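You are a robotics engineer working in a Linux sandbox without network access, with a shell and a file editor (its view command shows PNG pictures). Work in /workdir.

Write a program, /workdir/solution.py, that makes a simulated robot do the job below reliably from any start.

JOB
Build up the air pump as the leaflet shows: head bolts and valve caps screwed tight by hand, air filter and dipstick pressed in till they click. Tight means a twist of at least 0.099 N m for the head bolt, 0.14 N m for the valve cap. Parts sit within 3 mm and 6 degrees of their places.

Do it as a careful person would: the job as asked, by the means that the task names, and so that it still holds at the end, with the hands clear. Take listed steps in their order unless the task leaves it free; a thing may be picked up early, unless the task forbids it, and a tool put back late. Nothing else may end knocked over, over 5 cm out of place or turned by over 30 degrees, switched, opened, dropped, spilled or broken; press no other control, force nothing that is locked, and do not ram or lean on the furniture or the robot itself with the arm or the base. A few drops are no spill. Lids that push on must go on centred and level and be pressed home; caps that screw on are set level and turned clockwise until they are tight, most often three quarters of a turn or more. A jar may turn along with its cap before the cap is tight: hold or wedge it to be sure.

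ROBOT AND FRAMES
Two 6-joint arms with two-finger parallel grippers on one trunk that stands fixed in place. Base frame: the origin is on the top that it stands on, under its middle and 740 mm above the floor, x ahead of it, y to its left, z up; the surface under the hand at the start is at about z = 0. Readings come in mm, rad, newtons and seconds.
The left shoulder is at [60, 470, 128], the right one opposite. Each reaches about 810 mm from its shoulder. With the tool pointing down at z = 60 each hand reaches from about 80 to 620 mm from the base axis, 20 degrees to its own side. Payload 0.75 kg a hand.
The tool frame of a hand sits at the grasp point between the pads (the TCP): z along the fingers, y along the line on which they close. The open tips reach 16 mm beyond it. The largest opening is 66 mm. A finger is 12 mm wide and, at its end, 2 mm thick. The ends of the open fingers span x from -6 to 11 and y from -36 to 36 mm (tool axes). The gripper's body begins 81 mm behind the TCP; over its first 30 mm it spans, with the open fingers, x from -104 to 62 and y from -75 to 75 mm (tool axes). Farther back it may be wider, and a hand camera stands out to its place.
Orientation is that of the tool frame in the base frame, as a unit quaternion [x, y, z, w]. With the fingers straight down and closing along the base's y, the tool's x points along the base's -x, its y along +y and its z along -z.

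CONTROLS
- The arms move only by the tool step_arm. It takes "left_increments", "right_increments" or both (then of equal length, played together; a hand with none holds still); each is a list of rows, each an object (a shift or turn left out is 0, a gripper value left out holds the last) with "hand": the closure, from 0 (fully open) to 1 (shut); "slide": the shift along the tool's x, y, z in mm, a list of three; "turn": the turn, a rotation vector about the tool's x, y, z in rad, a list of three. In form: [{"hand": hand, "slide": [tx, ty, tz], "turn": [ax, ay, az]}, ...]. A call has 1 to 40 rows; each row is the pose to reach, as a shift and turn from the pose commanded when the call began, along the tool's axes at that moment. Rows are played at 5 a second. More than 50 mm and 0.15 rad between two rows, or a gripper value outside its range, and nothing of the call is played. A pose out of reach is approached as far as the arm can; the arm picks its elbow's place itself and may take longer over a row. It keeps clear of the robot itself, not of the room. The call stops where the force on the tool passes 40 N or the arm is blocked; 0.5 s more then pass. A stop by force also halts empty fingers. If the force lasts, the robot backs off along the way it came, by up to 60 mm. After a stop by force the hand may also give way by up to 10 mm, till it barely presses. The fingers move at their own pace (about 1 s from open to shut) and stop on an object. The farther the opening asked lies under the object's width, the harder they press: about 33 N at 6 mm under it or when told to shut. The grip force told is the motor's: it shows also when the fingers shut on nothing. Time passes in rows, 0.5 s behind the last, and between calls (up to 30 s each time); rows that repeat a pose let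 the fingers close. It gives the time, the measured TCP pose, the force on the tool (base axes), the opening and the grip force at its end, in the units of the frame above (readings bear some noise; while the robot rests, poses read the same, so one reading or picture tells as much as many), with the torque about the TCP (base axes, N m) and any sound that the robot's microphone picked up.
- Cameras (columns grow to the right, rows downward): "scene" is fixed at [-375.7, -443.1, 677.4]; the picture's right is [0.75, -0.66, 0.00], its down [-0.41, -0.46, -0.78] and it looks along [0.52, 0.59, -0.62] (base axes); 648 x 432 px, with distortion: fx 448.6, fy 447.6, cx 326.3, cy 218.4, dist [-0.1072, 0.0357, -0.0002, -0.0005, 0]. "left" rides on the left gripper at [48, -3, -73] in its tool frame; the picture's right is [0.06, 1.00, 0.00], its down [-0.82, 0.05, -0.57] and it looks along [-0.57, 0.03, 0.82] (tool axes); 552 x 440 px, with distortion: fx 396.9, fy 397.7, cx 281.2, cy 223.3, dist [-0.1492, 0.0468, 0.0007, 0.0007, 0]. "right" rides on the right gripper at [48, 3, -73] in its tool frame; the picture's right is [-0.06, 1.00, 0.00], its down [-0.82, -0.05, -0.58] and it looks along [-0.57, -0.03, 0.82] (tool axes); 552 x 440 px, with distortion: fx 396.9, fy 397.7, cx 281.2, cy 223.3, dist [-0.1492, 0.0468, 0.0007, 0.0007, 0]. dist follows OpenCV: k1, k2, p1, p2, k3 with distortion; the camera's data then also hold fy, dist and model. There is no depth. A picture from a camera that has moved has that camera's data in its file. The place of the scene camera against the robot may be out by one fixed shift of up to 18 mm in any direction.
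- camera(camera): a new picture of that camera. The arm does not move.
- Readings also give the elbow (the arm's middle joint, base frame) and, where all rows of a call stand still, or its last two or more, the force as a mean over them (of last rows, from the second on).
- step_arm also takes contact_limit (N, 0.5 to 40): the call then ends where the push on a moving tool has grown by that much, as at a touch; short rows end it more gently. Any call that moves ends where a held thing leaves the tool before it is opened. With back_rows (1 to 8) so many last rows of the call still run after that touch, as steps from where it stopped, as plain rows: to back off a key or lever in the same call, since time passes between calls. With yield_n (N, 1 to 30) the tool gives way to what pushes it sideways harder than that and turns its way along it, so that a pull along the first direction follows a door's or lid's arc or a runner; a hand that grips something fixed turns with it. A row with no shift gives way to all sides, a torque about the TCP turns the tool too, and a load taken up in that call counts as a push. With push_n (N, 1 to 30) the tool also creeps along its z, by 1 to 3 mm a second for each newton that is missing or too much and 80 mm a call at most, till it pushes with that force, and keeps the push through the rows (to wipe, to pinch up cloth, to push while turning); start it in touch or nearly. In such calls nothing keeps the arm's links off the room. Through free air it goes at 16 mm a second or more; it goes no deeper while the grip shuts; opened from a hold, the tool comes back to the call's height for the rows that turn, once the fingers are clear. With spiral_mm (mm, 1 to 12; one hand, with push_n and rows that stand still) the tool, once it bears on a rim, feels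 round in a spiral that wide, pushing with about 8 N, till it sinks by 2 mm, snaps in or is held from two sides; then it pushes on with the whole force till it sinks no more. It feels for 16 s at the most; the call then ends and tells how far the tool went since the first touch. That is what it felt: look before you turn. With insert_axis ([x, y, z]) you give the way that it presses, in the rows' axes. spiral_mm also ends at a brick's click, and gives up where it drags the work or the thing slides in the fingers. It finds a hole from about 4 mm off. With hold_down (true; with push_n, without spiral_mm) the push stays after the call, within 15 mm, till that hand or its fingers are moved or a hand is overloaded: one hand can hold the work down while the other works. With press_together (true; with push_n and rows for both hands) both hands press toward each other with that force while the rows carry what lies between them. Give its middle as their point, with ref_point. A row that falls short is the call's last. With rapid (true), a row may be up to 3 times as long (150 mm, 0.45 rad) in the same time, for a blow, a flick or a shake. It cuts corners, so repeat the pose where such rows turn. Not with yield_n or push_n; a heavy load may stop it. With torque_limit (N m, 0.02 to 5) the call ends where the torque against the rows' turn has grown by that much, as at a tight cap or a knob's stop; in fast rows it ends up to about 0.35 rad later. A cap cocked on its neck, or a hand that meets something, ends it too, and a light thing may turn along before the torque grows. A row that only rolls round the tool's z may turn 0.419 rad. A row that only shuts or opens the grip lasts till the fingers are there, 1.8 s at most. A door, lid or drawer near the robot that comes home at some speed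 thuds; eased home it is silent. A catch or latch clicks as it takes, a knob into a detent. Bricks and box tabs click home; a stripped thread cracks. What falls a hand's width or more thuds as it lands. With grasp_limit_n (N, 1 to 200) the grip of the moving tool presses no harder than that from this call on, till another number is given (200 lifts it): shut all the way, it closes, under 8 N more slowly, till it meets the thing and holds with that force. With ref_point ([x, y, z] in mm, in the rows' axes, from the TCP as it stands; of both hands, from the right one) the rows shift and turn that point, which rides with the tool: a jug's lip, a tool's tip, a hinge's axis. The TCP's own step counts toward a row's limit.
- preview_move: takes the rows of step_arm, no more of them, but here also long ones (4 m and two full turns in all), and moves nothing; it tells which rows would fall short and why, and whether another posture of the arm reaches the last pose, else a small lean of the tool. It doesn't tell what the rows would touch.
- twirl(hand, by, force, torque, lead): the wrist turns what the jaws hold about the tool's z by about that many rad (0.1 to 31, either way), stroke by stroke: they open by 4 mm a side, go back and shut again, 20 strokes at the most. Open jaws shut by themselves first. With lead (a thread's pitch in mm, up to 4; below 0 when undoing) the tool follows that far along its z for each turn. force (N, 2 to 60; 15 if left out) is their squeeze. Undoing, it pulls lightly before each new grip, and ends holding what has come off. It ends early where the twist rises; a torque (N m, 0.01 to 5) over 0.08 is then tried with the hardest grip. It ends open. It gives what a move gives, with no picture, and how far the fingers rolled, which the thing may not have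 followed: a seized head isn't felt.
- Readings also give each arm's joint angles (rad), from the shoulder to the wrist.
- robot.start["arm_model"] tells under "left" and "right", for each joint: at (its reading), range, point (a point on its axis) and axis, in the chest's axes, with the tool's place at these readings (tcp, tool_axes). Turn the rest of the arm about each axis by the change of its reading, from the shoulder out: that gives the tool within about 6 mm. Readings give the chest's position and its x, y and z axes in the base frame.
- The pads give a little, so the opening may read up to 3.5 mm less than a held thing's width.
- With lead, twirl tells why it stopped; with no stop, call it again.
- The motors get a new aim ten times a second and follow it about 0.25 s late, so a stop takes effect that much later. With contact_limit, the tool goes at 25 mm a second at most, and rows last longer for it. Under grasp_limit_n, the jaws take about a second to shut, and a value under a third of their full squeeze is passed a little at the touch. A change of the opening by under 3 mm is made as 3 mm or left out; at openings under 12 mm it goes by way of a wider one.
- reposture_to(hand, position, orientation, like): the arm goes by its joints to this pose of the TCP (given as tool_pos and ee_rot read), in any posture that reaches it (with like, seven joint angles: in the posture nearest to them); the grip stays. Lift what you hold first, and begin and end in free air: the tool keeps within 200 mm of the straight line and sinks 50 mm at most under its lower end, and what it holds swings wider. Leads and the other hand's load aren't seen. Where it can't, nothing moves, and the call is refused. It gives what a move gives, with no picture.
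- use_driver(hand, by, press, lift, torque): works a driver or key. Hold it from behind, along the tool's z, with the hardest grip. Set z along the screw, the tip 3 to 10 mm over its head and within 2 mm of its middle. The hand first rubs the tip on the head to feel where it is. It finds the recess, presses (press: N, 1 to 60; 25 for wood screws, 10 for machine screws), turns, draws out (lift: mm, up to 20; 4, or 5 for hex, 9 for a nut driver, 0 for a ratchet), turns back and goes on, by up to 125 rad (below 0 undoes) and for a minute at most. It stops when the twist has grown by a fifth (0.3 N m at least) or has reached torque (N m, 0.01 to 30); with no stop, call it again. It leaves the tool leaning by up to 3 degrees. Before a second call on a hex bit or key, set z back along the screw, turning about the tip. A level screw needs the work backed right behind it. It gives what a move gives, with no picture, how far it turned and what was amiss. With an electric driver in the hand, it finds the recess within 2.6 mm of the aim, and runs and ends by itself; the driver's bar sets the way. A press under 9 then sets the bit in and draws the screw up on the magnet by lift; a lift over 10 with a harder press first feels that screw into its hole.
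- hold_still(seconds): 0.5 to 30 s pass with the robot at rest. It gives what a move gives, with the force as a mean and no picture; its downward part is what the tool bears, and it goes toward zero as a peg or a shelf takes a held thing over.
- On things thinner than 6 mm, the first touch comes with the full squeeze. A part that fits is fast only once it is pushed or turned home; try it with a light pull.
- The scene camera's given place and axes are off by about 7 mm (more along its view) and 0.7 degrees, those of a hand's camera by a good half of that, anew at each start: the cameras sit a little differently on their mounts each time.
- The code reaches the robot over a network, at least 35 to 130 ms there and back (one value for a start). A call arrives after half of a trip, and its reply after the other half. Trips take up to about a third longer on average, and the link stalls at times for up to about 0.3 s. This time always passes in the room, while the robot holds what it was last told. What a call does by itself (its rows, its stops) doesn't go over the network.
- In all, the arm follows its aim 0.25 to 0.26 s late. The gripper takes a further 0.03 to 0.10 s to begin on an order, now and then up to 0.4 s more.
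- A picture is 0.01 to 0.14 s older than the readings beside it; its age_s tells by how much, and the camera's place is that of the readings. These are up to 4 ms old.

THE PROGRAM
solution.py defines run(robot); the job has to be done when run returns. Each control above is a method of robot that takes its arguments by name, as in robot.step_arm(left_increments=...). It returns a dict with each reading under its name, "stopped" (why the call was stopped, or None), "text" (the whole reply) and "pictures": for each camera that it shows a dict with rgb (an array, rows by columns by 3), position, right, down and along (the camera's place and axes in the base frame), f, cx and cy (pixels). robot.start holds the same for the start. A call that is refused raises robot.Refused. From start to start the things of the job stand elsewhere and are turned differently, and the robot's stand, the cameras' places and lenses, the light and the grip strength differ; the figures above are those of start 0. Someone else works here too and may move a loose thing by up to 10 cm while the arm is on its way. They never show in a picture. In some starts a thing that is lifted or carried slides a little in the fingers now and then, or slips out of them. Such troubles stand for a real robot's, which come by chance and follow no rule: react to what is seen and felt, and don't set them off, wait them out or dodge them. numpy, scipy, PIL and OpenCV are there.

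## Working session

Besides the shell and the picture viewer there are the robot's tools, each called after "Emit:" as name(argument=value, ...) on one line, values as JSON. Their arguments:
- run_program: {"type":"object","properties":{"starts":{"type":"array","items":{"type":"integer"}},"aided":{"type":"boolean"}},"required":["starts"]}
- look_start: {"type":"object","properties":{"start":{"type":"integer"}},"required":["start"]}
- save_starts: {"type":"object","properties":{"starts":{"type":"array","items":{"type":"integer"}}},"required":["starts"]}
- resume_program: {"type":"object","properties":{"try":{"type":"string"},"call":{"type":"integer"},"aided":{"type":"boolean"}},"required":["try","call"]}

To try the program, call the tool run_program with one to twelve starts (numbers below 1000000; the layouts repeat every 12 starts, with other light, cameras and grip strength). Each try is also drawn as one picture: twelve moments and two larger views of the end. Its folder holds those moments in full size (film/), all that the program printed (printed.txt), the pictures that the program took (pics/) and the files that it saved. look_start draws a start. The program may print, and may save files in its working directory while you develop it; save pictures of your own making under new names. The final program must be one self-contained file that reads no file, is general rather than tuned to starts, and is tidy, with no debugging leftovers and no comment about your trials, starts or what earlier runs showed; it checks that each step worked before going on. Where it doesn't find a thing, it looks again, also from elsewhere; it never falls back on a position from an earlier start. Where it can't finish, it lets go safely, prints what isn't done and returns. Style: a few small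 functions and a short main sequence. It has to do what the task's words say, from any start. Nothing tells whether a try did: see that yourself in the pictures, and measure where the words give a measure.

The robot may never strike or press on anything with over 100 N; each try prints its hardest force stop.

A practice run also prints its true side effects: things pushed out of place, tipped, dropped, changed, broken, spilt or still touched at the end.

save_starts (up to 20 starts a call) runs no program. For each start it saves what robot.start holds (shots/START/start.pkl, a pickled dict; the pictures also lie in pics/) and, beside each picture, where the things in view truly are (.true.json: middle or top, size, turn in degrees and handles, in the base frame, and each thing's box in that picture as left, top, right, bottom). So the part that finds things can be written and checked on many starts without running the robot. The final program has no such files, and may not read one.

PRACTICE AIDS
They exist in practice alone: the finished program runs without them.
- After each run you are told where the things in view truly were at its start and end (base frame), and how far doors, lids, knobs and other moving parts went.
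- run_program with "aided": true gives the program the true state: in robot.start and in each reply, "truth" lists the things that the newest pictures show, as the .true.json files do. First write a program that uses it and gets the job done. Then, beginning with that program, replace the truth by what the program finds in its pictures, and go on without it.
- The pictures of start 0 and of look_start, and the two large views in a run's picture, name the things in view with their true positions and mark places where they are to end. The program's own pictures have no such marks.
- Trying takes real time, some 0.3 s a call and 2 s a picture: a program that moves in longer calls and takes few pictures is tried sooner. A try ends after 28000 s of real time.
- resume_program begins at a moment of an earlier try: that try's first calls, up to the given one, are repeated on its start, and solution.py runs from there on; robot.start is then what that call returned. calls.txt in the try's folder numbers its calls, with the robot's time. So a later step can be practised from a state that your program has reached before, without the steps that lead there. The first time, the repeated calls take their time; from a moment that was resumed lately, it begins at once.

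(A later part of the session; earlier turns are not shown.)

Emit:
run_program(starts=[0,1,2,3,4,5,6,7,8,9,10,11], aided=true)

```text
start 0: the program ran to its end; ended at 124 s after 101 calls; force stops 0; side effects: none; picture: runs/025_start0/film.png
truly, at the start (base frame, mm): piston middle [0.0, 104.0, 17.0], turned -96.0 degrees; piston pin middle [25.0, -100.0, 21.0], turned 1.0 degrees; cylinder barrel middle [24.0, 270.0, 28.0], turned -77.0 degrees; cylinder head middle [148.0, 226.0, 14.0], turned -98.0 degrees; brass valve middle [27.0, -173.0, 7.0], turned -67.0 degrees; valve spring middle [75.0, -56.0, 8.0], turned -68.0 degrees; brass valve middle [103.0, -141.0, 7.0], turned -115.0 degrees; valve spring middle [48.0, -248.0, 8.0], turned -115.0 degrees; head bolt middle [210.0, -131.0, 57.0], turned -90.0 degrees; head bolt middle [210.0, -167.0, 57.0], turned -90.0 degrees; head bolt middle [210.0, -203.0, 57.0], turned -90.0 degrees; head bolt middle [210.0, -239.0, 57.0], turned -90.0 degrees; valve cap middle [244.0, -33.0, 11.0], turned -55.0 degrees; valve cap middle [120.0, -198.0, 11.0], turned -68.0 degrees; air filter middle [220.0, 336.0, 50.0], turned -90.0 degrees; dipstick middle [220.0, 274.0, 26.0], turned -90.0 degrees
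truly, at the end (base frame, mm): piston middle [0.0, 104.0, 17.0], turned -96.0 degrees; piston pin middle [25.0, -100.0, 21.0], turned 1.0 degrees; cylinder barrel middle [24.0, 270.0, 28.0], turned -77.0 degrees; cylinder head middle [148.0, 226.0, 14.0], turned -98.0 degrees; brass valve middle [27.0, -173.0, 7.0], turned -67.0 degrees; valve spring middle [75.0, -56.0, 8.0], turned -68.0 degrees; brass valve middle [103.0, -141.0, 7.0], turned -115.0 degrees; valve spring middle [48.0, -248.0, 8.0], turned -115.0 degrees; head bolt middle [210.0, -131.0, 57.0], turned -90.0 degrees; head bolt middle [210.0, -167.0, 57.0], turned -90.0 degrees; head bolt middle [210.0, -203.0, 57.0], turned -90.0 degrees; head bolt middle [210.0, -239.0, 57.0], turned -90.0 degrees; valve cap middle [244.0, -33.0, 11.0], turned -55.0 degrees; valve cap middle [120.0, -198.0, 11.0], turned -68.0 degrees; air filter middle [220.0, 336.0, 50.0], turned -90.0 degrees; dipstick middle [220.0, 274.0, 26.0], turned -90.0 degrees
checkpoint setup2 101

start 1: the program ran to its end; ended at 128 s after 102 calls; force stops 0; side effects: none; picture: runs/025_start1/film.png
truly, at the start (base frame, mm): piston middle [42.0, 112.0, 17.0], turned -60.0 degrees; piston pin middle [25.0, -100.0, 21.0], turned 1.0 degrees; cylinder barrel middle [12.0, 293.0, 28.0], turned -80.0 degrees; cylinder head middle [134.0, 206.0, 14.0], turned -96.0 degrees; brass valve middle [138.0, -248.0, 7.0], turned -97.0 degrees; valve spring middle [145.0, -107.0, 8.0], turned -125.0 degrees; brass valve middle [-7.0, -262.0, 7.0], turned -84.0 degrees; valve spring middle [-9.0, -183.0, 8.0], turned -92.0 degrees; head bolt middle [210.0, -131.0, 57.0], turned -90.0 degrees; head bolt middle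 [210.0, -167.0, 57.0], turned -90.0 degrees; head bolt middle [210.0, -203.0, 57.0], turned -90.0 degrees; head bolt middle [210.0, -239.0, 57.0], turned -90.0 degrees; valve cap middle [98.0, -99.0, 11.0], turned -107.0 degrees; valve cap middle [245.0, -46.0, 11.0], turned -88.0 degrees; air filter middle [220.0, 336.0, 50.0], turned -90.0 degrees; dipstick middle [220.0, 274.0, 26.0], turned -90.0 degrees
truly, at the end (base frame, mm): piston middle [42.0, 112.0, 17.0], turned -60.0 degrees; piston pin middle [25.0, -100.0, 21.0], turned 1.0 degrees; cylinder barrel middle [12.0, 293.0, 28.0], turned -80.0 degrees; cylinder head middle [134.0, 206.0, 14.0], turned -96.0 degrees; brass valve middle [138.0, -248.0, 7.0], turned -97.0 degrees; valve spring middle [145.0, -107.0, 8.0], turned -125.0 degrees; brass valve middle [-7.0, -262.0, 7.0], turned -84.0 degrees; valve spring middle [-9.0, -183.0, 8.0], turned -92.0 degrees; head bolt middle [210.0, -131.0, 57.0], turned -90.0 degrees; head bolt middle [210.0, -167.0, 57.0], turned -90.0 degrees; head bolt middle [210.0, -203.0, 57.0], turned -90.0 degrees; head bolt middle [210.0, -239.0, 57.0], turned -90.0 degrees; valve cap middle [98.0, -99.0, 11.0], turned -107.0 degrees; valve cap middle [245.0, -46.0, 11.0], turned -88.0 degrees; air filter middle [220.0, 336.0, 50.0], turned -90.0 degrees; dipstick middle [220.0, 274.0, 26.0], turned -90.0 degrees
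checkpoint setup2 102

start 2: the program ran to its end; ended at 123 s after 101 calls; force stops 0; side effects: none; picture: runs/025_start2/film.png
truly, at the start (base frame, mm): piston middle [-1.0, 138.0, 17.0], turned -125.0 degrees; piston pin middle [25.0, -100.0, 21.0], turned 1.0 degrees; cylinder barrel middle [15.0, 258.0, 28.0], turned -60.0 degrees; cylinder head middle [123.0, 240.0, 14.0], turned -83.0 degrees; brass valve middle [-12.0, -78.0, 7.0], turned -104.0 degrees; valve spring middle [16.0, -180.0, 8.0], turned -72.0 degrees; brass valve middle [94.0, -87.0, 7.0], turned -104.0 degrees; valve spring middle [-29.0, -154.0, 8.0], turned -87.0 degrees; head bolt middle [210.0, -131.0, 57.0], turned -90.0 degrees; head bolt middle [210.0, -167.0, 57.0], turned -90.0 degrees; head bolt middle [210.0, -203.0, 57.0], turned -90.0 degrees; head bolt middle [210.0, -239.0, 57.0], turned -90.0 degrees; valve cap middle [164.0, -50.0, 11.0], turned -107.0 degrees; valve cap middle [141.0, -201.0, 11.0], turned -111.0 degrees; air filter middle [220.0, 336.0, 50.0], turned -90.0 degrees; dipstick middle [220.0, 274.0, 26.0], turned -90.0 degrees
truly, at the end (base frame, mm): piston middle [-1.0, 138.0, 17.0], turned -125.0 degrees; piston pin middle [25.0, -100.0, 21.0], turned 1.0 degrees; cylinder barrel middle [15.0, 258.0, 28.0], turned -60.0 degrees; cylinder head middle [123.0, 240.0, 14.0], turned -83.0 degrees; brass valve middle [-12.0, -78.0, 7.0], turned -104.0 degrees; valve spring middle [16.0, -180.0, 8.0], turned -72.0 degrees; brass valve middle [94.0, -87.0, 7.0], turned -104.0 degrees; valve spring middle [-29.0, -154.0, 8.0], turned -87.0 degrees; head bolt middle [210.0, -131.0, 57.0], turned -90.0 degrees; head bolt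 middle [210.0, -167.0, 57.0], turned -90.0 degrees; head bolt middle [210.0, -203.0, 57.0], turned -90.0 degrees; head bolt middle [210.0, -239.0, 57.0], turned -90.0 degrees; valve cap middle [164.0, -50.0, 11.0], turned -107.0 degrees; valve cap middle [141.0, -201.0, 11.0], turned -111.0 degrees; air filter middle [220.0, 336.0, 50.0], turned -90.0 degrees; dipstick middle [220.0, 274.0, 26.0], turned -90.0 degrees
checkpoint setup2 101

start 3: the program ran to its end; ended at 122 s after 101 calls; force stops 0; side effects: none; picture: runs/025_start3/film.png
truly, at the start (base frame, mm): piston middle [12.0, 99.0, 17.0], turned -102.0 degrees; piston pin middle [25.0, -100.0, 21.0], turned 1.0 degrees; cylinder barrel middle [12.0, 280.0, 28.0], turned -105.0 degrees; cylinder head middle [133.0, 206.0, 14.0], turned -83.0 degrees; brass valve middle [-15.0, -128.0, 7.0], turned -74.0 degrees; valve spring middle [25.0, -186.0, 8.0], turned -105.0 degrees; brass valve middle [126.0, -284.0, 7.0], turned -114.0 degrees; valve spring middle [92.0, -97.0, 8.0], turned -107.0 degrees; head bolt middle [210.0, -131.0, 57.0], turned -90.0 degrees; head bolt middle [210.0, -167.0, 57.0], turned -90.0 degrees; head bolt middle [210.0, -203.0, 57.0], turned -90.0 degrees; head bolt middle [210.0, -239.0, 57.0], turned -90.0 degrees; valve cap middle [246.0, -27.0, 11.0], turned -97.0 degrees; valve cap middle [156.0, -151.0, 11.0], turned -87.0 degrees; air filter middle [220.0, 336.0, 50.0], turned -90.0 degrees; dipstick middle [220.0, 274.0, 26.0], turned -90.0 degrees
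truly, at the end (base frame, mm): piston middle [12.0, 99.0, 17.0], turned -102.0 degrees; piston pin middle [25.0, -100.0, 21.0], turned 1.0 degrees; cylinder barrel middle [12.0, 280.0, 28.0], turned -105.0 degrees; cylinder head middle [133.0, 206.0, 14.0], turned -83.0 degrees; brass valve middle [-15.0, -128.0, 7.0], turned -74.0 degrees; valve spring middle [25.0, -186.0, 8.0], turned -105.0 degrees; brass valve middle [126.0, -284.0, 7.0], turned -114.0 degrees; valve spring middle [92.0, -97.0, 8.0], turned -107.0 degrees; head bolt middle [210.0, -131.0, 57.0], turned -90.0 degrees; head bolt middle [210.0, -167.0, 57.0], turned -90.0 degrees; head bolt middle [210.0, -203.0, 57.0], turned -90.0 degrees; head bolt middle [210.0, -239.0, 57.0], turned -90.0 degrees; valve cap middle [246.0, -27.0, 11.0], turned -97.0 degrees; valve cap middle [156.0, -151.0, 11.0], turned -87.0 degrees; air filter middle [220.0, 336.0, 50.0], turned -90.0 degrees; dipstick middle [220.0, 274.0, 26.0], turned -90.0 degrees
checkpoint setup2 101

start 4: the program ran to its end; ended at 138 s after 110 calls; force stops 0; side effects: none; picture: runs/025_start4/film.png
truly, at the start (base frame, mm): piston middle [13.0, 221.0, 17.0], turned -71.0 degrees; piston pin middle [25.0, -100.0, 21.0], turned 1.0 degrees; cylinder barrel middle [25.0, 309.0, 28.0], turned -107.0 degrees; cylinder head middle [109.0, 264.0, 14.0], turned -91.0 degrees; brass valve middle [-17.0, -173.0, 7.0], turned -64.0 degrees; valve spring middle [-36.0, -74.0, 8.0], turned -71.0 degrees; brass valve middle [127.0, -260.0, 7.0], turned -71.0 degrees; valve spring middle [31.0, -226.0, 8.0], turned -65.0 degrees; head bolt middle [210.0, -131.0, 57.0], turned -90.0 degrees; head bolt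 middle [210.0, -167.0, 57.0], turned -90.0 degrees; head bolt middle [210.0, -203.0, 57.0], turned -90.0 degrees; head bolt middle [210.0, -239.0, 57.0], turned -90.0 degrees; valve cap middle [203.0, -52.0, 11.0], turned -75.0 degrees; valve cap middle [147.0, -129.0, 11.0], turned -100.0 degrees; air filter middle [220.0, 336.0, 50.0], turned -90.0 degrees; dipstick middle [220.0, 274.0, 26.0], turned -90.0 degrees
truly, at the end (base frame, mm): piston middle [13.0, 221.0, 17.0], turned -71.0 degrees; piston pin middle [25.0, -100.0, 21.0], turned 1.0 degrees; cylinder barrel middle [25.0, 309.0, 28.0], turned -107.0 degrees; cylinder head middle [109.0, 264.0, 14.0], turned -91.0 degrees; brass valve middle [-17.0, -173.0, 7.0], turned -64.0 degrees; valve spring middle [-36.0, -74.0, 8.0], turned -71.0 degrees; brass valve middle [127.0, -260.0, 7.0], turned -71.0 degrees; valve spring middle [31.0, -226.0, 8.0], turned -65.0 degrees; head bolt middle [210.0, -131.0, 57.0], turned -90.0 degrees; head bolt middle [210.0, -167.0, 57.0], turned -90.0 degrees; head bolt middle [210.0, -203.0, 57.0], turned -90.0 degrees; head bolt middle [210.0, -239.0, 57.0], turned -90.0 degrees; valve cap middle [203.0, -52.0, 11.0], turned -75.0 degrees; valve cap middle [147.0, -129.0, 11.0], turned -100.0 degrees; air filter middle [220.0, 336.0, 50.0], turned -90.0 degrees; dipstick middle [220.0, 274.0, 26.0], turned -90.0 degrees
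checkpoint setup2 110

start 5: the program ran to its end; ended at 132 s after 110 calls; force stops 0; side effects: none; picture: runs/025_start5/film.png
truly, at the start (base frame, mm): piston middle [35.0, 173.0, 17.0], turned -91.0 degrees; piston pin middle [25.0, -100.0, 21.0], turned 1.0 degrees; cylinder barrel middle [12.0, 263.0, 28.0], turned -75.0 degrees; cylinder head middle [118.0, 221.0, 14.0], turned -95.0 degrees; brass valve middle [-49.0, -113.0, 7.0], turned -124.0 degrees; valve spring middle [27.0, -192.0, 8.0], turned -75.0 degrees; brass valve middle [104.0, -244.0, 7.0], turned -72.0 degrees; valve spring middle [137.0, -281.0, 8.0], turned -103.0 degrees; head bolt middle [210.0, -131.0, 57.0], turned -90.0 degrees; head bolt middle [210.0, -167.0, 57.0], turned -90.0 degrees; head bolt middle [210.0, -203.0, 57.0], turned -90.0 degrees; head bolt middle [210.0, -239.0, 57.0], turned -90.0 degrees; valve cap middle [255.0, -46.0, 11.0], turned -115.0 degrees; valve cap middle [152.0, -86.0, 11.0], turned -98.0 degrees; air filter middle [220.0, 336.0, 50.0], turned -90.0 degrees; dipstick middle [220.0, 274.0, 26.0], turned -90.0 degrees
truly, at the end (base frame, mm): piston middle [35.0, 173.0, 17.0], turned -91.0 degrees; piston pin middle [25.0, -100.0, 21.0], turned 1.0 degrees; cylinder barrel middle [12.0, 263.0, 28.0], turned -75.0 degrees; cylinder head middle [118.0, 221.0, 14.0], turned -95.0 degrees; brass valve middle [-49.0, -113.0, 7.0], turned -124.0 degrees; valve spring middle [27.0, -192.0, 8.0], turned -75.0 degrees; brass valve middle [104.0, -244.0, 7.0], turned -72.0 degrees; valve spring middle [137.0, -281.0, 8.0], turned -103.0 degrees; head bolt middle [210.0, -131.0, 57.0], turned -90.0 degrees; head bolt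 middle [210.0, -167.0, 57.0], turned -90.0 degrees; head bolt middle [210.0, -203.0, 57.0], turned -90.0 degrees; head bolt middle [210.0, -239.0, 57.0], turned -90.0 degrees; valve cap middle [255.0, -46.0, 11.0], turned -115.0 degrees; valve cap middle [152.0, -86.0, 11.0], turned -98.0 degrees; air filter middle [220.0, 336.0, 50.0], turned -90.0 degrees; dipstick middle [220.0, 274.0, 26.0], turned -90.0 degrees
checkpoint setup2 110

start 6: the program ran to its end; ended at 141 s after 111 calls; force stops 0; side effects: none; picture: runs/025_start6/film.png
truly, at the start (base frame, mm): piston middle [25.0, 89.0, 17.0], turned -109.0 degrees; piston pin middle [25.0, -100.0, 21.0], turned 1.0 degrees; cylinder head middle [146.0, 224.0, 14.0], turned -96.0 degrees; brass valve middle [55.0, -139.0, 7.0], turned -101.0 degrees; valve spring middle [69.0, -100.0, 8.0], turned -118.0 degrees; brass valve middle [131.0, -248.0, 7.0], turned -123.0 degrees; valve spring middle [-39.0, -188.0, 8.0], turned -107.0 degrees; head bolt middle [210.0, -131.0, 57.0], turned -90.0 degrees; head bolt middle [210.0, -167.0, 57.0], turned -90.0 degrees; head bolt middle [210.0, -203.0, 57.0], turned -90.0 degrees; head bolt middle [210.0, -239.0, 57.0], turned -90.0 degrees; valve cap middle [112.0, -103.0, 11.0], turned -95.0 degrees; valve cap middle [107.0, -192.0, 11.0], turned -102.0 degrees; air filter middle [220.0, 336.0, 50.0], turned -90.0 degrees; dipstick middle [220.0, 274.0, 26.0], turned -90.0 degrees; leaflet middle [387.0, 4.0, 133.0], turned -98.0 degrees
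truly, at the end (base frame, mm): piston middle [25.0, 89.0, 17.0], turned -109.0 degrees; piston pin middle [25.0, -100.0, 21.0], turned 1.0 degrees; cylinder barrel middle [-28.0, 274.0, 28.0], turned -83.0 degrees; cylinder head middle [146.0, 224.0, 14.0], turned -96.0 degrees; brass valve middle [55.0, -139.0, 7.0], turned -101.0 degrees; valve spring middle [69.0, -100.0, 8.0], turned -118.0 degrees; brass valve middle [131.0, -248.0, 7.0], turned -123.0 degrees; valve spring middle [-39.0, -188.0, 8.0], turned -107.0 degrees; head bolt middle [210.0, -131.0, 57.0], turned -90.0 degrees; head bolt middle [210.0, -167.0, 57.0], turned -90.0 degrees; head bolt middle [210.0, -203.0, 57.0], turned -90.0 degrees; head bolt middle [210.0, -239.0, 57.0], turned -90.0 degrees; valve cap middle [112.0, -103.0, 11.0], turned -95.0 degrees; valve cap middle [107.0, -192.0, 11.0], turned -102.0 degrees; air filter middle [220.0, 336.0, 50.0], turned -90.0 degrees; dipstick middle [220.0, 274.0, 26.0], turned -90.0 degrees
checkpoint setup2 111

start 7: the program ran to its end; ended at 121 s after 98 calls; force stops 0; side effects: none; picture: runs/025_start7/film.png
truly, at the start (base frame, mm): piston middle [35.0, 137.0, 17.0], turned -90.0 degrees; piston pin middle [25.0, -100.0, 21.0], turned 1.0 degrees; cylinder barrel middle [18.0, 247.0, 28.0], turned -91.0 degrees; cylinder head middle [148.0, 238.0, 14.0], turned -94.0 degrees; brass valve middle [8.0, -162.0, 7.0], turned -101.0 degrees; valve spring middle [32.0, -210.0, 8.0], turned -92.0 degrees; brass valve middle [108.0, -304.0, 7.0], turned -124.0 degrees; valve spring middle [-12.0, -234.0, 8.0], turned -93.0 degrees; head bolt middle [210.0, -131.0, 57.0], turned -90.0 degrees; head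 bolt middle [210.0, -167.0, 57.0], turned -90.0 degrees; head bolt middle [210.0, -203.0, 57.0], turned -90.0 degrees; head bolt middle [210.0, -239.0, 57.0], turned -90.0 degrees; valve cap middle [154.0, -67.0, 11.0], turned -52.0 degrees; valve cap middle [139.0, -161.0, 11.0], turned -78.0 degrees; air filter middle [220.0, 336.0, 50.0], turned -90.0 degrees; dipstick middle [220.0, 274.0, 26.0], turned -90.0 degrees
truly, at the end (base frame, mm): piston middle [35.0, 137.0, 17.0], turned -90.0 degrees; piston pin middle [25.0, -100.0, 21.0], turned 1.0 degrees; cylinder barrel middle [18.0, 247.0, 28.0], turned -91.0 degrees; cylinder head middle [148.0, 238.0, 14.0], turned -94.0 degrees; brass valve middle [8.0, -162.0, 7.0], turned -101.0 degrees; valve spring middle [32.0, -210.0, 8.0], turned -92.0 degrees; brass valve middle [108.0, -304.0, 7.0], turned -124.0 degrees; valve spring middle [-12.0, -234.0, 8.0], turned -93.0 degrees; head bolt middle [210.0, -131.0, 57.0], turned -90.0 degrees; head bolt middle [210.0, -167.0, 57.0], turned -90.0 degrees; head bolt middle [210.0, -203.0, 57.0], turned -90.0 degrees; head bolt middle [210.0, -239.0, 57.0], turned -90.0 degrees; valve cap middle [154.0, -67.0, 11.0], turned -52.0 degrees; valve cap middle [139.0, -161.0, 11.0], turned -78.0 degrees; air filter middle [220.0, 336.0, 50.0], turned -90.0 degrees; dipstick middle [220.0, 274.0, 26.0], turned -90.0 degrees
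checkpoint setup2 98

start 8: the program ran to its end; ended at 124 s after 101 calls; force stops 0; side effects: none; picture: runs/025_start8/film.png
truly, at the start (base frame, mm): piston middle [43.0, 136.0, 17.0], turned -105.0 degrees; piston pin middle [25.0, -100.0, 21.0], turned 1.0 degrees; cylinder barrel middle [42.0, 276.0, 28.0], turned -84.0 degrees; cylinder head middle [137.0, 233.0, 14.0], turned -94.0 degrees; brass valve middle [-37.0, -109.0, 7.0], turned -93.0 degrees; valve spring middle [88.0, -169.0, 8.0], turned -88.0 degrees; brass valve middle [8.0, -152.0, 7.0], turned -118.0 degrees; valve spring middle [45.0, -237.0, 8.0], turned -61.0 degrees; head bolt middle [210.0, -131.0, 57.0], turned -90.0 degrees; head bolt middle [210.0, -167.0, 57.0], turned -90.0 degrees; head bolt middle [210.0, -203.0, 57.0], turned -90.0 degrees; head bolt middle [210.0, -239.0, 57.0], turned -90.0 degrees; valve cap middle [123.0, -127.0, 11.0], turned -74.0 degrees; valve cap middle [116.0, -221.0, 11.0], turned -91.0 degrees; air filter middle [220.0, 336.0, 50.0], turned -90.0 degrees; dipstick middle [220.0, 274.0, 26.0], turned -90.0 degrees
truly, at the end (base frame, mm): piston middle [43.0, 136.0, 17.0], turned -105.0 degrees; piston pin middle [25.0, -100.0, 21.0], turned 1.0 degrees; cylinder barrel middle [42.0, 276.0, 28.0], turned -84.0 degrees; cylinder head middle [137.0, 233.0, 14.0], turned -94.0 degrees; brass valve middle [-37.0, -109.0, 7.0], turned -93.0 degrees; valve spring middle [88.0, -169.0, 8.0], turned -88.0 degrees; brass valve middle [8.0, -152.0, 7.0], turned -118.0 degrees; valve spring middle [45.0, -237.0, 8.0], turned -61.0 degrees; head bolt middle [210.0, -131.0, 57.0], turned -90.0 degrees; head bolt middle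 [210.0, -167.0, 57.0], turned -90.0 degrees; head bolt middle [210.0, -203.0, 57.0], turned -90.0 degrees; head bolt middle [210.0, -239.0, 57.0], turned -90.0 degrees; valve cap middle [123.0, -127.0, 11.0], turned -74.0 degrees; valve cap middle [116.0, -221.0, 11.0], turned -91.0 degrees; air filter middle [220.0, 336.0, 50.0], turned -90.0 degrees; dipstick middle [220.0, 274.0, 26.0], turned -90.0 degrees
checkpoint setup2 101

start 9: the program ran to its end; ended at 123 s after 101 calls; force stops 0; side effects: none; picture: runs/025_start9/film.png
truly, at the start (base frame, mm): piston middle [17.0, 156.0, 17.0], turned -62.0 degrees; piston pin middle [25.0, -100.0, 21.0], turned 1.0 degrees; cylinder barrel middle [33.0, 245.0, 28.0], turned -95.0 degrees; cylinder head middle [123.0, 259.0, 14.0], turned -85.0 degrees; brass valve middle [103.0, -210.0, 7.0], turned -86.0 degrees; valve spring middle [83.0, -144.0, 8.0], turned -106.0 degrees; brass valve middle [123.0, -302.0, 7.0], turned -87.0 degrees; valve spring middle [17.0, -227.0, 8.0], turned -83.0 degrees; head bolt middle [210.0, -131.0, 57.0], turned -90.0 degrees; head bolt middle [210.0, -167.0, 57.0], turned -90.0 degrees; head bolt middle [210.0, -203.0, 57.0], turned -90.0 degrees; head bolt middle [210.0, -239.0, 57.0], turned -90.0 degrees; valve cap middle [168.0, -50.0, 11.0], turned -102.0 degrees; valve cap middle [75.0, -84.0, 11.0], turned -106.0 degrees; air filter middle [220.0, 336.0, 50.0], turned -90.0 degrees; dipstick middle [220.0, 274.0, 26.0], turned -90.0 degrees
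truly, at the end (base frame, mm): piston middle [17.0, 156.0, 17.0], turned -62.0 degrees; piston pin middle [25.0, -100.0, 21.0], turned 1.0 degrees; cylinder barrel middle [33.0, 245.0, 28.0], turned -95.0 degrees; cylinder head middle [123.0, 259.0, 14.0], turned -85.0 degrees; brass valve middle [103.0, -210.0, 7.0], turned -86.0 degrees; valve spring middle [83.0, -144.0, 8.0], turned -106.0 degrees; brass valve middle [123.0, -302.0, 7.0], turned -87.0 degrees; valve spring middle [17.0, -227.0, 8.0], turned -83.0 degrees; head bolt middle [210.0, -131.0, 57.0], turned -90.0 degrees; head bolt middle [210.0, -167.0, 57.0], turned -90.0 degrees; head bolt middle [210.0, -203.0, 57.0], turned -90.0 degrees; head bolt middle [210.0, -239.0, 57.0], turned -90.0 degrees; valve cap middle [168.0, -50.0, 11.0], turned -102.0 degrees; valve cap middle [75.0, -84.0, 11.0], turned -106.0 degrees; air filter middle [220.0, 336.0, 50.0], turned -90.0 degrees; dipstick middle [220.0, 274.0, 26.0], turned -90.0 degrees
checkpoint setup2 101

start 10: the program ran to its end; ended at 134 s after 106 calls; force stops 0; side effects: none; picture: runs/025_start10/film.png
truly, at the start (base frame, mm): piston middle [17.0, 200.0, 17.0], turned -59.0 degrees; piston pin middle [25.0, -100.0, 21.0], turned 1.0 degrees; cylinder barrel middle [12.0, 298.0, 28.0], turned -59.0 degrees; cylinder head middle [123.0, 209.0, 14.0], turned -96.0 degrees; brass valve middle [62.0, -54.0, 7.0], turned -82.0 degrees; brass valve middle [134.0, -251.0, 7.0], turned -102.0 degrees; valve spring middle [34.0, -253.0, 8.0], turned -94.0 degrees; head bolt middle [210.0, -131.0, 57.0], turned -90.0 degrees; head bolt middle [210.0, -167.0, 57.0], turned -90.0 degrees; head bolt middle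 [210.0, -203.0, 57.0], turned -90.0 degrees; head bolt middle [210.0, -239.0, 57.0], turned -90.0 degrees; valve cap middle [91.0, -112.0, 11.0], turned -90.0 degrees; valve cap middle [144.0, -117.0, 11.0], turned -68.0 degrees; air filter middle [220.0, 336.0, 50.0], turned -90.0 degrees; dipstick middle [220.0, 274.0, 26.0], turned -90.0 degrees; leaflet middle [426.0, 76.0, 133.0], turned -89.0 degrees
truly, at the end (base frame, mm): piston middle [17.0, 200.0, 17.0], turned -59.0 degrees; piston pin middle [25.0, -100.0, 21.0], turned 1.0 degrees; cylinder barrel middle [12.0, 298.0, 28.0], turned -59.0 degrees; cylinder head middle [123.0, 209.0, 14.0], turned -96.0 degrees; brass valve middle [62.0, -54.0, 7.0], turned -82.0 degrees; brass valve middle [134.0, -251.0, 7.0], turned -102.0 degrees; valve spring middle [34.0, -253.0, 8.0], turned -94.0 degrees; head bolt middle [210.0, -131.0, 57.0], turned -90.0 degrees; head bolt middle [210.0, -167.0, 57.0], turned -90.0 degrees; head bolt middle [210.0, -203.0, 57.0], turned -90.0 degrees; head bolt middle [210.0, -239.0, 57.0], turned -90.0 degrees; valve cap middle [91.0, -112.0, 11.0], turned -90.0 degrees; valve cap middle [144.0, -117.0, 11.0], turned -68.0 degrees; air filter middle [220.0, 336.0, 50.0], turned -90.0 degrees; dipstick middle [220.0, 274.0, 26.0], turned -90.0 degrees; silicone spray can middle [543.0, 495.0, 100.0], turned -84.0 degrees
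checkpoint setup2 106

start 11: the program ran to its end; ended at 135 s after 111 calls; force stops 0; side effects: none; picture: runs/025_start11/film.png
truly, at the start (base frame, mm): piston middle [24.0, 106.0, 17.0], turned -114.0 degrees; piston pin middle [25.0, -200.0, 21.0], turned 1.0 degrees; cylinder barrel middle [125.0, 235.0, 28.0], turned -61.0 degrees; cylinder head middle [132.0, 112.0, 14.0], turned -98.0 degrees; brass valve middle [-6.0, -265.0, 7.0], turned -57.0 degrees; valve spring middle [-51.0, -257.0, 8.0], turned -102.0 degrees; brass valve middle [56.0, -235.0, 7.0], turned -114.0 degrees; valve spring middle [12.0, -342.0, 8.0], turned -73.0 degrees; head bolt middle [210.0, -231.0, 57.0], turned -90.0 degrees; head bolt middle [210.0, -267.0, 57.0], turned -90.0 degrees; head bolt middle [210.0, -303.0, 57.0], turned -90.0 degrees; head bolt middle [210.0, -339.0, 57.0], turned -90.0 degrees; valve cap middle [119.0, -204.0, 11.0], turned -81.0 degrees; valve cap middle [145.0, -288.0, 11.0], turned -89.0 degrees; air filter middle [220.0, 236.0, 50.0], turned -90.0 degrees; dipstick middle [220.0, 174.0, 26.0], turned -90.0 degrees
truly, at the end (base frame, mm): piston middle [24.0, 106.0, 17.0], turned -114.0 degrees; piston pin middle [25.0, -200.0, 21.0], turned 1.0 degrees; cylinder barrel middle [125.0, 235.0, 28.0], turned -61.0 degrees; cylinder head middle [132.0, 112.0, 14.0], turned -98.0 degrees; brass valve middle [-6.0, -265.0, 7.0], turned -57.0 degrees; valve spring middle [-51.0, -257.0, 8.0], turned -102.0 degrees; brass valve middle [56.0, -235.0, 7.0], turned -114.0 degrees; valve spring middle [12.0, -342.0, 8.0], turned -73.0 degrees; head bolt middle [210.0, -231.0, 57.0], turned -90.0 degrees; head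 bolt middle [210.0, -267.0, 57.0], turned -90.0 degrees; head bolt middle [210.0, -303.0, 57.0], turned -90.0 degrees; head bolt middle [210.0, -339.0, 57.0], turned -90.0 degrees; valve cap middle [119.0, -204.0, 11.0], turned -81.0 degrees; valve cap middle [145.0, -288.0, 11.0], turned -89.0 degrees; air filter middle [220.0, 236.0, 50.0], turned -90.0 degrees; dipstick middle [220.0, 174.0, 26.0], turned -90.0 degrees
checkpoint setup2 111
```

```bash
cd /workdir; ls; ls runs | tail -20; wc -l src/*.py dev/*.py; cat src/a_geometry.py
```

```text
dev
pics
runs
shots
solution.py
src
start0
v
020_start2
020_start3
020_start4
021_start1
021_start4
022_start0
023_start0
024_start0
025_start0
025_start1
025_start10
025_start11
025_start2
025_start3
025_start4
025_start5
025_start6
025_start7
025_start8
025_start9
   245 src/a_geometry.py
   312 src/b_belief.py
   235 src/c_arm.py
    36 src/d_find.py
   100 src/e_handle.py
    91 src/f_job.py
    15 dev/an1.py
    15 dev/an2.py
    14 dev/build.py
   126 dev/bundle.py
    42 dev/cal.py
    33 dev/ex_base.py
    21 dev/ex_kin.py
    16 dev/extra.py
    47 dev/extra_bolts.py
    41 dev/extra_press.py
    65 dev/extra_small.py
   106 dev/geo.py
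   130 dev/hooks.py
    20 dev/lib.py
    16 dev/sheet.py
     8 dev/t1.py
    31 dev/t10.py
    35 dev/t11.py
     6 dev/t12.py
    16 dev/t2.py
    21 dev/t3.py
     8 dev/t4.py
    19 dev/t5.py
    32 dev/t6.py
    26 dev/t7.py
    12 dev/t8.py
    21 dev/t9.py
    45 dev/tune.py
  2006 total
"""Builds up the air pump of the leaflet with two soft arms.

The hand cameras match the edges of the parts' shapes. One Kalman filter
holds the places of all parts together with the errors of both arms and
cameras, so that a held part can be steered against the very hole it goes in.
Lengths are in mm; poses are 4 x 4 matrices.
"""
import functools
import itertools

import cv2
import numpy as np
from scipy.spatial import ConvexHull
from scipy.spatial.transform import Rotation

inv, norm = np.linalg.inv, np.linalg.norm
UP = np.array([0., 0., 1.])


class Trouble(Exception):
    """A step did not work out."""


# ---------------------------------------------------------------- geometry

def shift(x=0., y=0., z=0.):
    T = np.eye(4)
    T[:3, 3] = x, y, z
    return T


def twist(d):
    """The pose made of a shift d[:3] and a rotation vector d[3:]."""
    T = shift(*d[:3])
    T[:3, :3] = cv2.Rodrigues(np.array(d[3:], float))[0]
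    return T


def untwist(T):
    return np.r_[T[:3, 3], Rotation.from_matrix(T[:3, :3]).as_rotvec()]


def turn(x=0., y=0., z=0.):
    """A rotation vector in degrees, as a pose."""
    return twist(np.radians([0, 0, 0, x, y, z]))


def carry(T, points):
    return np.asarray(points) @ T[:3, :3].T + T[:3, 3]


def adjoint(T):
    R, p = T[:3, :3], T[:3, 3]
    return np.block([[R, np.cross(p, R.T).T], [np.zeros((3, 3)), R]])


def heading(v):
    return np.degrees(np.arctan2(v[1], v[0]))


def angle(a, b):
    return np.degrees(np.arccos(np.clip(a @ b / norm(a) / norm(b), -1, 1)))


def hand_pose(point, yaw, lean=0., roll=0.):
    """Fingers down, the camera facing yaw; lean swings the fingers that way too."""
    return shift(*point) @ turn(z=yaw) @ turn(y=180 - lean) @ turn(x=roll)


# ------------------------------------------------------------------ shapes
# An edge sample is (point, tangent, radius). With a radius it stands for the
# outline of a cylinder about that line, wherever it is seen from.

def ring(r, z, x=0., y=0., n=24):
    a = (np.arange(n) + .5) * 2 * np.pi / n
    return np.c_[x + r * np.cos(a), y + r * np.sin(a), z + 0 * a, -np.sin(a), np.cos(a), 0 * a, 0 * a]


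def line(a, b, n=8, radius=0.):
    a, b = np.array(a, float), np.array(b, float)
    t = (np.arange(n)[:, None] + .5) / n
    return np.c_[a + (b - a) * t, np.tile((b - a) / norm(b - a), (n, 1)), np.full(n, radius)]


def wall(r, z0, z1, x=0., y=0., n=6):
    return np.vstack([line((x, y, z0), (x, y, z1), n, s * r) for s in (-1, 1)])


def loop(corners, z, n=10, trim=.1):
    p = np.c_[np.array(corners, float), np.full(len(corners), z)]
    return np.vstack([line(a + trim * (b - a), b + trim * (a - b), n) for a, b in zip(p, np.roll(p, -1, 0))])


def carry_edges(T, edges):
    return np.c_[carry(T, edges[:, :3]), edges[:, 3:6] @ T[:3, :3].T, edges[:, 6]]


def rect(x0, x1, y0, y1):
    return [(x0, y0), (x1, y0), (x1, y1), (x0, y1)]


def polygon(r, n=16, x=0., y=0.):
    return [(x + r * np.cos(a), y + r * np.sin(a)) for a in np.arange(n) * 2 * np.pi / n]


def prism(corners, z0, z1):
    return np.array([(x, y, z) for x, y in corners for z in (z0, z1)], float)


def rod(r, z0, z1, x=0., y=0.):
    return prism(polygon(r, 16, x, y), z0, z1)


class Shape:
    """Edges to match, and convex lumps that hide things or are in the way."""

    def __init__(self, edges, lumps, colour=None):
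        self.edges = np.vstack(edges) if edges else np.zeros((0, 7))
        self.lumps, self.colour = lumps, colour
        hulls = [ConvexHull(v) for v in lumps]
        self.planes = [np.unique(hull.equations.round(4), axis=0) for hull in hulls]
        ribs = [hull.points[list(rib)] for hull in hulls
                for rib in {rib for face in hull.simplices for rib in itertools.combinations(sorted(face), 2)}]
        self.cloud = np.unique(np.vstack([np.linspace(a, b, int(norm(b - a) / 7) + 2) for a, b in ribs]).round(1), axis=0)
        self.low, self.high = self.cloud.min(0), self.cloud.max(0)
        self.middle = (self.low + self.high) / 2
        self.radius = norm(self.cloud - self.middle, axis=1).max()

    def hides(self, eye, points):
        hidden = np.zeros(len(points), bool)
        for planes in self.planes:
            rate = (points - eye) @ planes[:, :3].T
            t = -(planes[:, :3] @ eye + planes[:, 3] + .3) / np.where(rate == 0, 1e-9, rate)
            hidden |= np.where(rate < 0, t, 0).max(1).clip(0) < np.where(rate >= 0, t, 1).min(1).clip(max=1)
        return hidden

    def distance(self, points):
        return np.min([(points @ p[:, :3].T + p[:, 3]).max(1) for p in self.planes], axis=0)

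    def gap(self, other, T, enough):
        """The room between this shape and another one at T, if it is less than enough."""
        if norm(carry(T, other.middle) - self.middle) < self.radius + other.radius + enough:
            for a, points in ((self, carry(T, other.cloud)), (other, carry(inv(T), self.cloud))):
                points = points[((points > a.low - enough) & (points < a.high + enough)).all(1)]
                enough = a.distance(points).min(initial=enough)
        return enough


DECK, PIN_Z, BARREL_TOP, HEAD_TOP, SEAT_TOP = 58, 82, 108, 128, 136
BOLT_HOLES = [(22, 22), (-22, 22), (22, -22), (-22, -22)]
SEATS = [(0, 48), (0, -48)]
FILLER = (-47, 0, 37)
ALONG_Y = turn(x=-90)


def crankcase_shape():
    eye, pulley = shift(z=PIN_Z) @ ALONG_Y, shift(z=38.2) @ ALONG_Y
    deck, plate = rect(-33, 33, -37, 37), rect(-61.7, 45.4, -61.9, 61.9)
    edges = [ring(3.95, 57, x, y, 14) for x, y in BOLT_HOLES]
    edges += [ring(5.3, 14.5, x, y, 12) for x in (-51.3, 35.3) for y in (-51, 51)]
    edges += [ring(15.8, 57), loop(deck, DECK, 14), loop(plate, 7, 16, .05),
              ring(11.1, 37.1, -47, n=20), ring(4.8, 37.1, -47, n=12),
              carry_edges(eye, np.vstack([ring(8.4, -5.9, n=16), ring(8.4, 5.9, n=16), wall(8.4, -5, 5, n=3)])),
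              carry_edges(pulley, np.vstack([ring(26.8, 47.9, n=28), ring(26.8, 63, n=28)]))]
    lumps = [prism(deck, 0, 56.8), prism(rect(-36, 36, -44, 42), 0, 40), prism(plate, 0, 7), rod(11.1, 0, 37.1, -47),
             carry(eye, rod(8.4, -5.9, 5.9)), prism(rect(-7, 7, -5, 5), 50, 75), carry(pulley, rod(26.8, 47.9, 63))]
    return Shape(edges, lumps, 'red')


def piston_shape():
    a = (np.arange(16) + .5) * np.pi / 8
    x, z = 6.3 * np.cos(a), 16.9 + 6.3 * np.sin(a)
    holes = [np.c_[x, s * np.sqrt(18 ** 2 - x * x), z, -np.sin(a), 0 * a, np.cos(a), 0 * a] for s in (-1, 1)]
    return Shape([ring(16.8, 34, n=32), ring(18, 32.4, n=32), ring(18, .7, n=32), wall(18, 1, 32, n=8)] + holes,
                 [rod(18, .7, 32.4)], 'light')


def barrel_shape():
    side = rect(-28.9, 28.9, -28.9, 28.9)
    edges = [ring(4.25, 49, x, y, 14) for x, y in BOLT_HOLES]
    edges += [ring(21.4, 50, n=32), ring(18, 49, n=32), loop(side, 49.9, 12), loop(side, .5, 12)]
    return Shape(edges, [prism(side, 0, 48.8)], 'dark')


def head_shape():
    side = [(29, -29), (29, 29), (8.8, 61.4), (-8.8, 61.4), (-29, 29), (-29, -29), (-8.8, -61.4), (8.8, -61.4)]
    edges = [ring(4.2, 19.2, x, y, 14) for x, y in BOLT_HOLES]
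    edges += [ring(r, 28, x, y, 20) for x, y in SEATS for r in (10.1, 7.7)]
    edges += [ring(6.9, 19.8, n=20), loop(side, 19.8, 8), loop(side, .3, 5)]
    return Shape(edges, [prism(side, 0, 19)] + [rod(10.1, 0, 28, x, y) for x, y in SEATS], 'light')


def bolt_shape():
    head = polygon(7.5, 6)
    edges = [loop(head, 103.9, 4), loop(head, 83.5, 4), wall(3.5, 2, 83, n=20), ring(3.2, .3, n=12)]
    edges += [line((x, y, 85), (x, y, 103), 5) for x, y in head]
    return Shape(edges, [prism(head, 83.5, 103.9), rod(3.5, 0, 84)], 'brass')


def finger_shape(opening):
    edges, lumps = [], []
    for s in (-1, 1):
        def at(x, y, z):
            return np.array([x, s * (opening / 2 + y), z])
        front, back, nail = at(8.6, 0, 16), at(-1.3, -.1, 15.7), at(8.6, 1.5, 16)
        heel, knuckle = at(-14.3, 3.5, -20), at(15.7, 17.5, -20)
        edges += [line(.85 * front + .15 * back, .1 * front + .9 * back, 6),
                  line(.94 * back + .06 * heel, 1.2 * heel - .2 * back, 12),
                  line(.9 * nail + .1 * knuckle, .2 * nail + .8 * knuckle, 12)]
        middle = [heel, knuckle, at(15.7, 3.5, -20), at(-14.3, 17.5, -20)]
        lumps += [np.array([front, back, nail, at(-1.3, 1.5, 15.7)] + middle),
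                  np.array(middle + [at(x, y, z) for x in (-23, 22) for y in (6, 38) for z in (-42, -70)])]
    return Shape(edges, lumps)


@functools.lru_cache(None)
def gripper_shape(opening):
    body = [prism(rect(-22, 22, -75, 75), -111, -81), prism(rect(20, 62, -10, 10), -100, -70),
            prism(rect(-104, -25, -22, 22), -165, -100), prism(polygon(33, 8), -240, -100)]
    return Shape([], finger_shape(opening).lumps + body)


SHAPES = {
    'crankcase': crankcase_shape(),
    'piston': piston_shape(),
    'piston pin': Shape([ring(4, z, n=12) for z in (-15, 15)] + [ring(4.87, z, n=16) for z in (-14.2, 14.2)]
                        + [wall(4.87, -14, 14, n=14)], [rod(4.87, -14.3, 14.3)], 'dark'),
    'barrel': barrel_shape(),
    'head': head_shape(),
    'head bolt': bolt_shape(),
    'valve': Shape([ring(6.35, 14, n=28), ring(7.5, 12.5), ring(7.5, 1.3), wall(7.05, 5, 9, n=3)],
                   [rod(7.5, 11.5, 12.5), rod(7.05, 1, 13), rod(7.5, 1.3, 3)], 'brass'),
    'valve spring': Shape([ring(7.25, 15), ring(5.4, 15), ring(7.25, .2), wall(7.1, 0, 14)], [rod(7.25, 0, 14.5)], 'green'),
    'valve cap': Shape([ring(13.5, 22, n=32), ring(15, 20, n=32), ring(15, 2, n=32), wall(15, 2, 19, n=8)],
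                       [rod(15, 2, 20)], 'brass'),
    'air filter': Shape([ring(r, z, n=32) for r, z in ((19.9, 60), (21.9, 57.1), (21.9, 55.7), (20.7, 41.4), (21.9, 38.2))]
                        + [wall(8.6, 16, 32)],
                        [rod(21.9, 55.7, 57.1), rod(20.4, 41, 59), rod(21.9, 38.2, 41), rod(8.6, 0, 38)], 'dark'),
    'dipstick': Shape([ring(8.15, 43), ring(10.1, 39.4), ring(10.1, 27.7), wall(10.1, 28, 38)],
                      [rod(10.1, 27.7, 39.4), rod(8.5, 39, 42), rod(2, 0, 28)], 'brass'),
    'mast': Shape([], [rod(46, 0, 52), rod(38, 0, 110), carry(shift(z=100) @ turn(y=-21), prism(polygon(25, 8), 0, 400))]),
    'leaflet': Shape([], [np.array([(x, y, z) for x, z in ((0, 0), (96, 270), (200, 0)) for y in (-260, 260)])]),
    'rack': Shape([], [prism(rect(-16, 16, -22, 22), 0, 28)]),
    'cradle': Shape([], [prism(rect(-12, 12, -7, 7), 0, 15.5), prism(rect(-9, 9, -7, 7), 0, 18.5)]),
}
```

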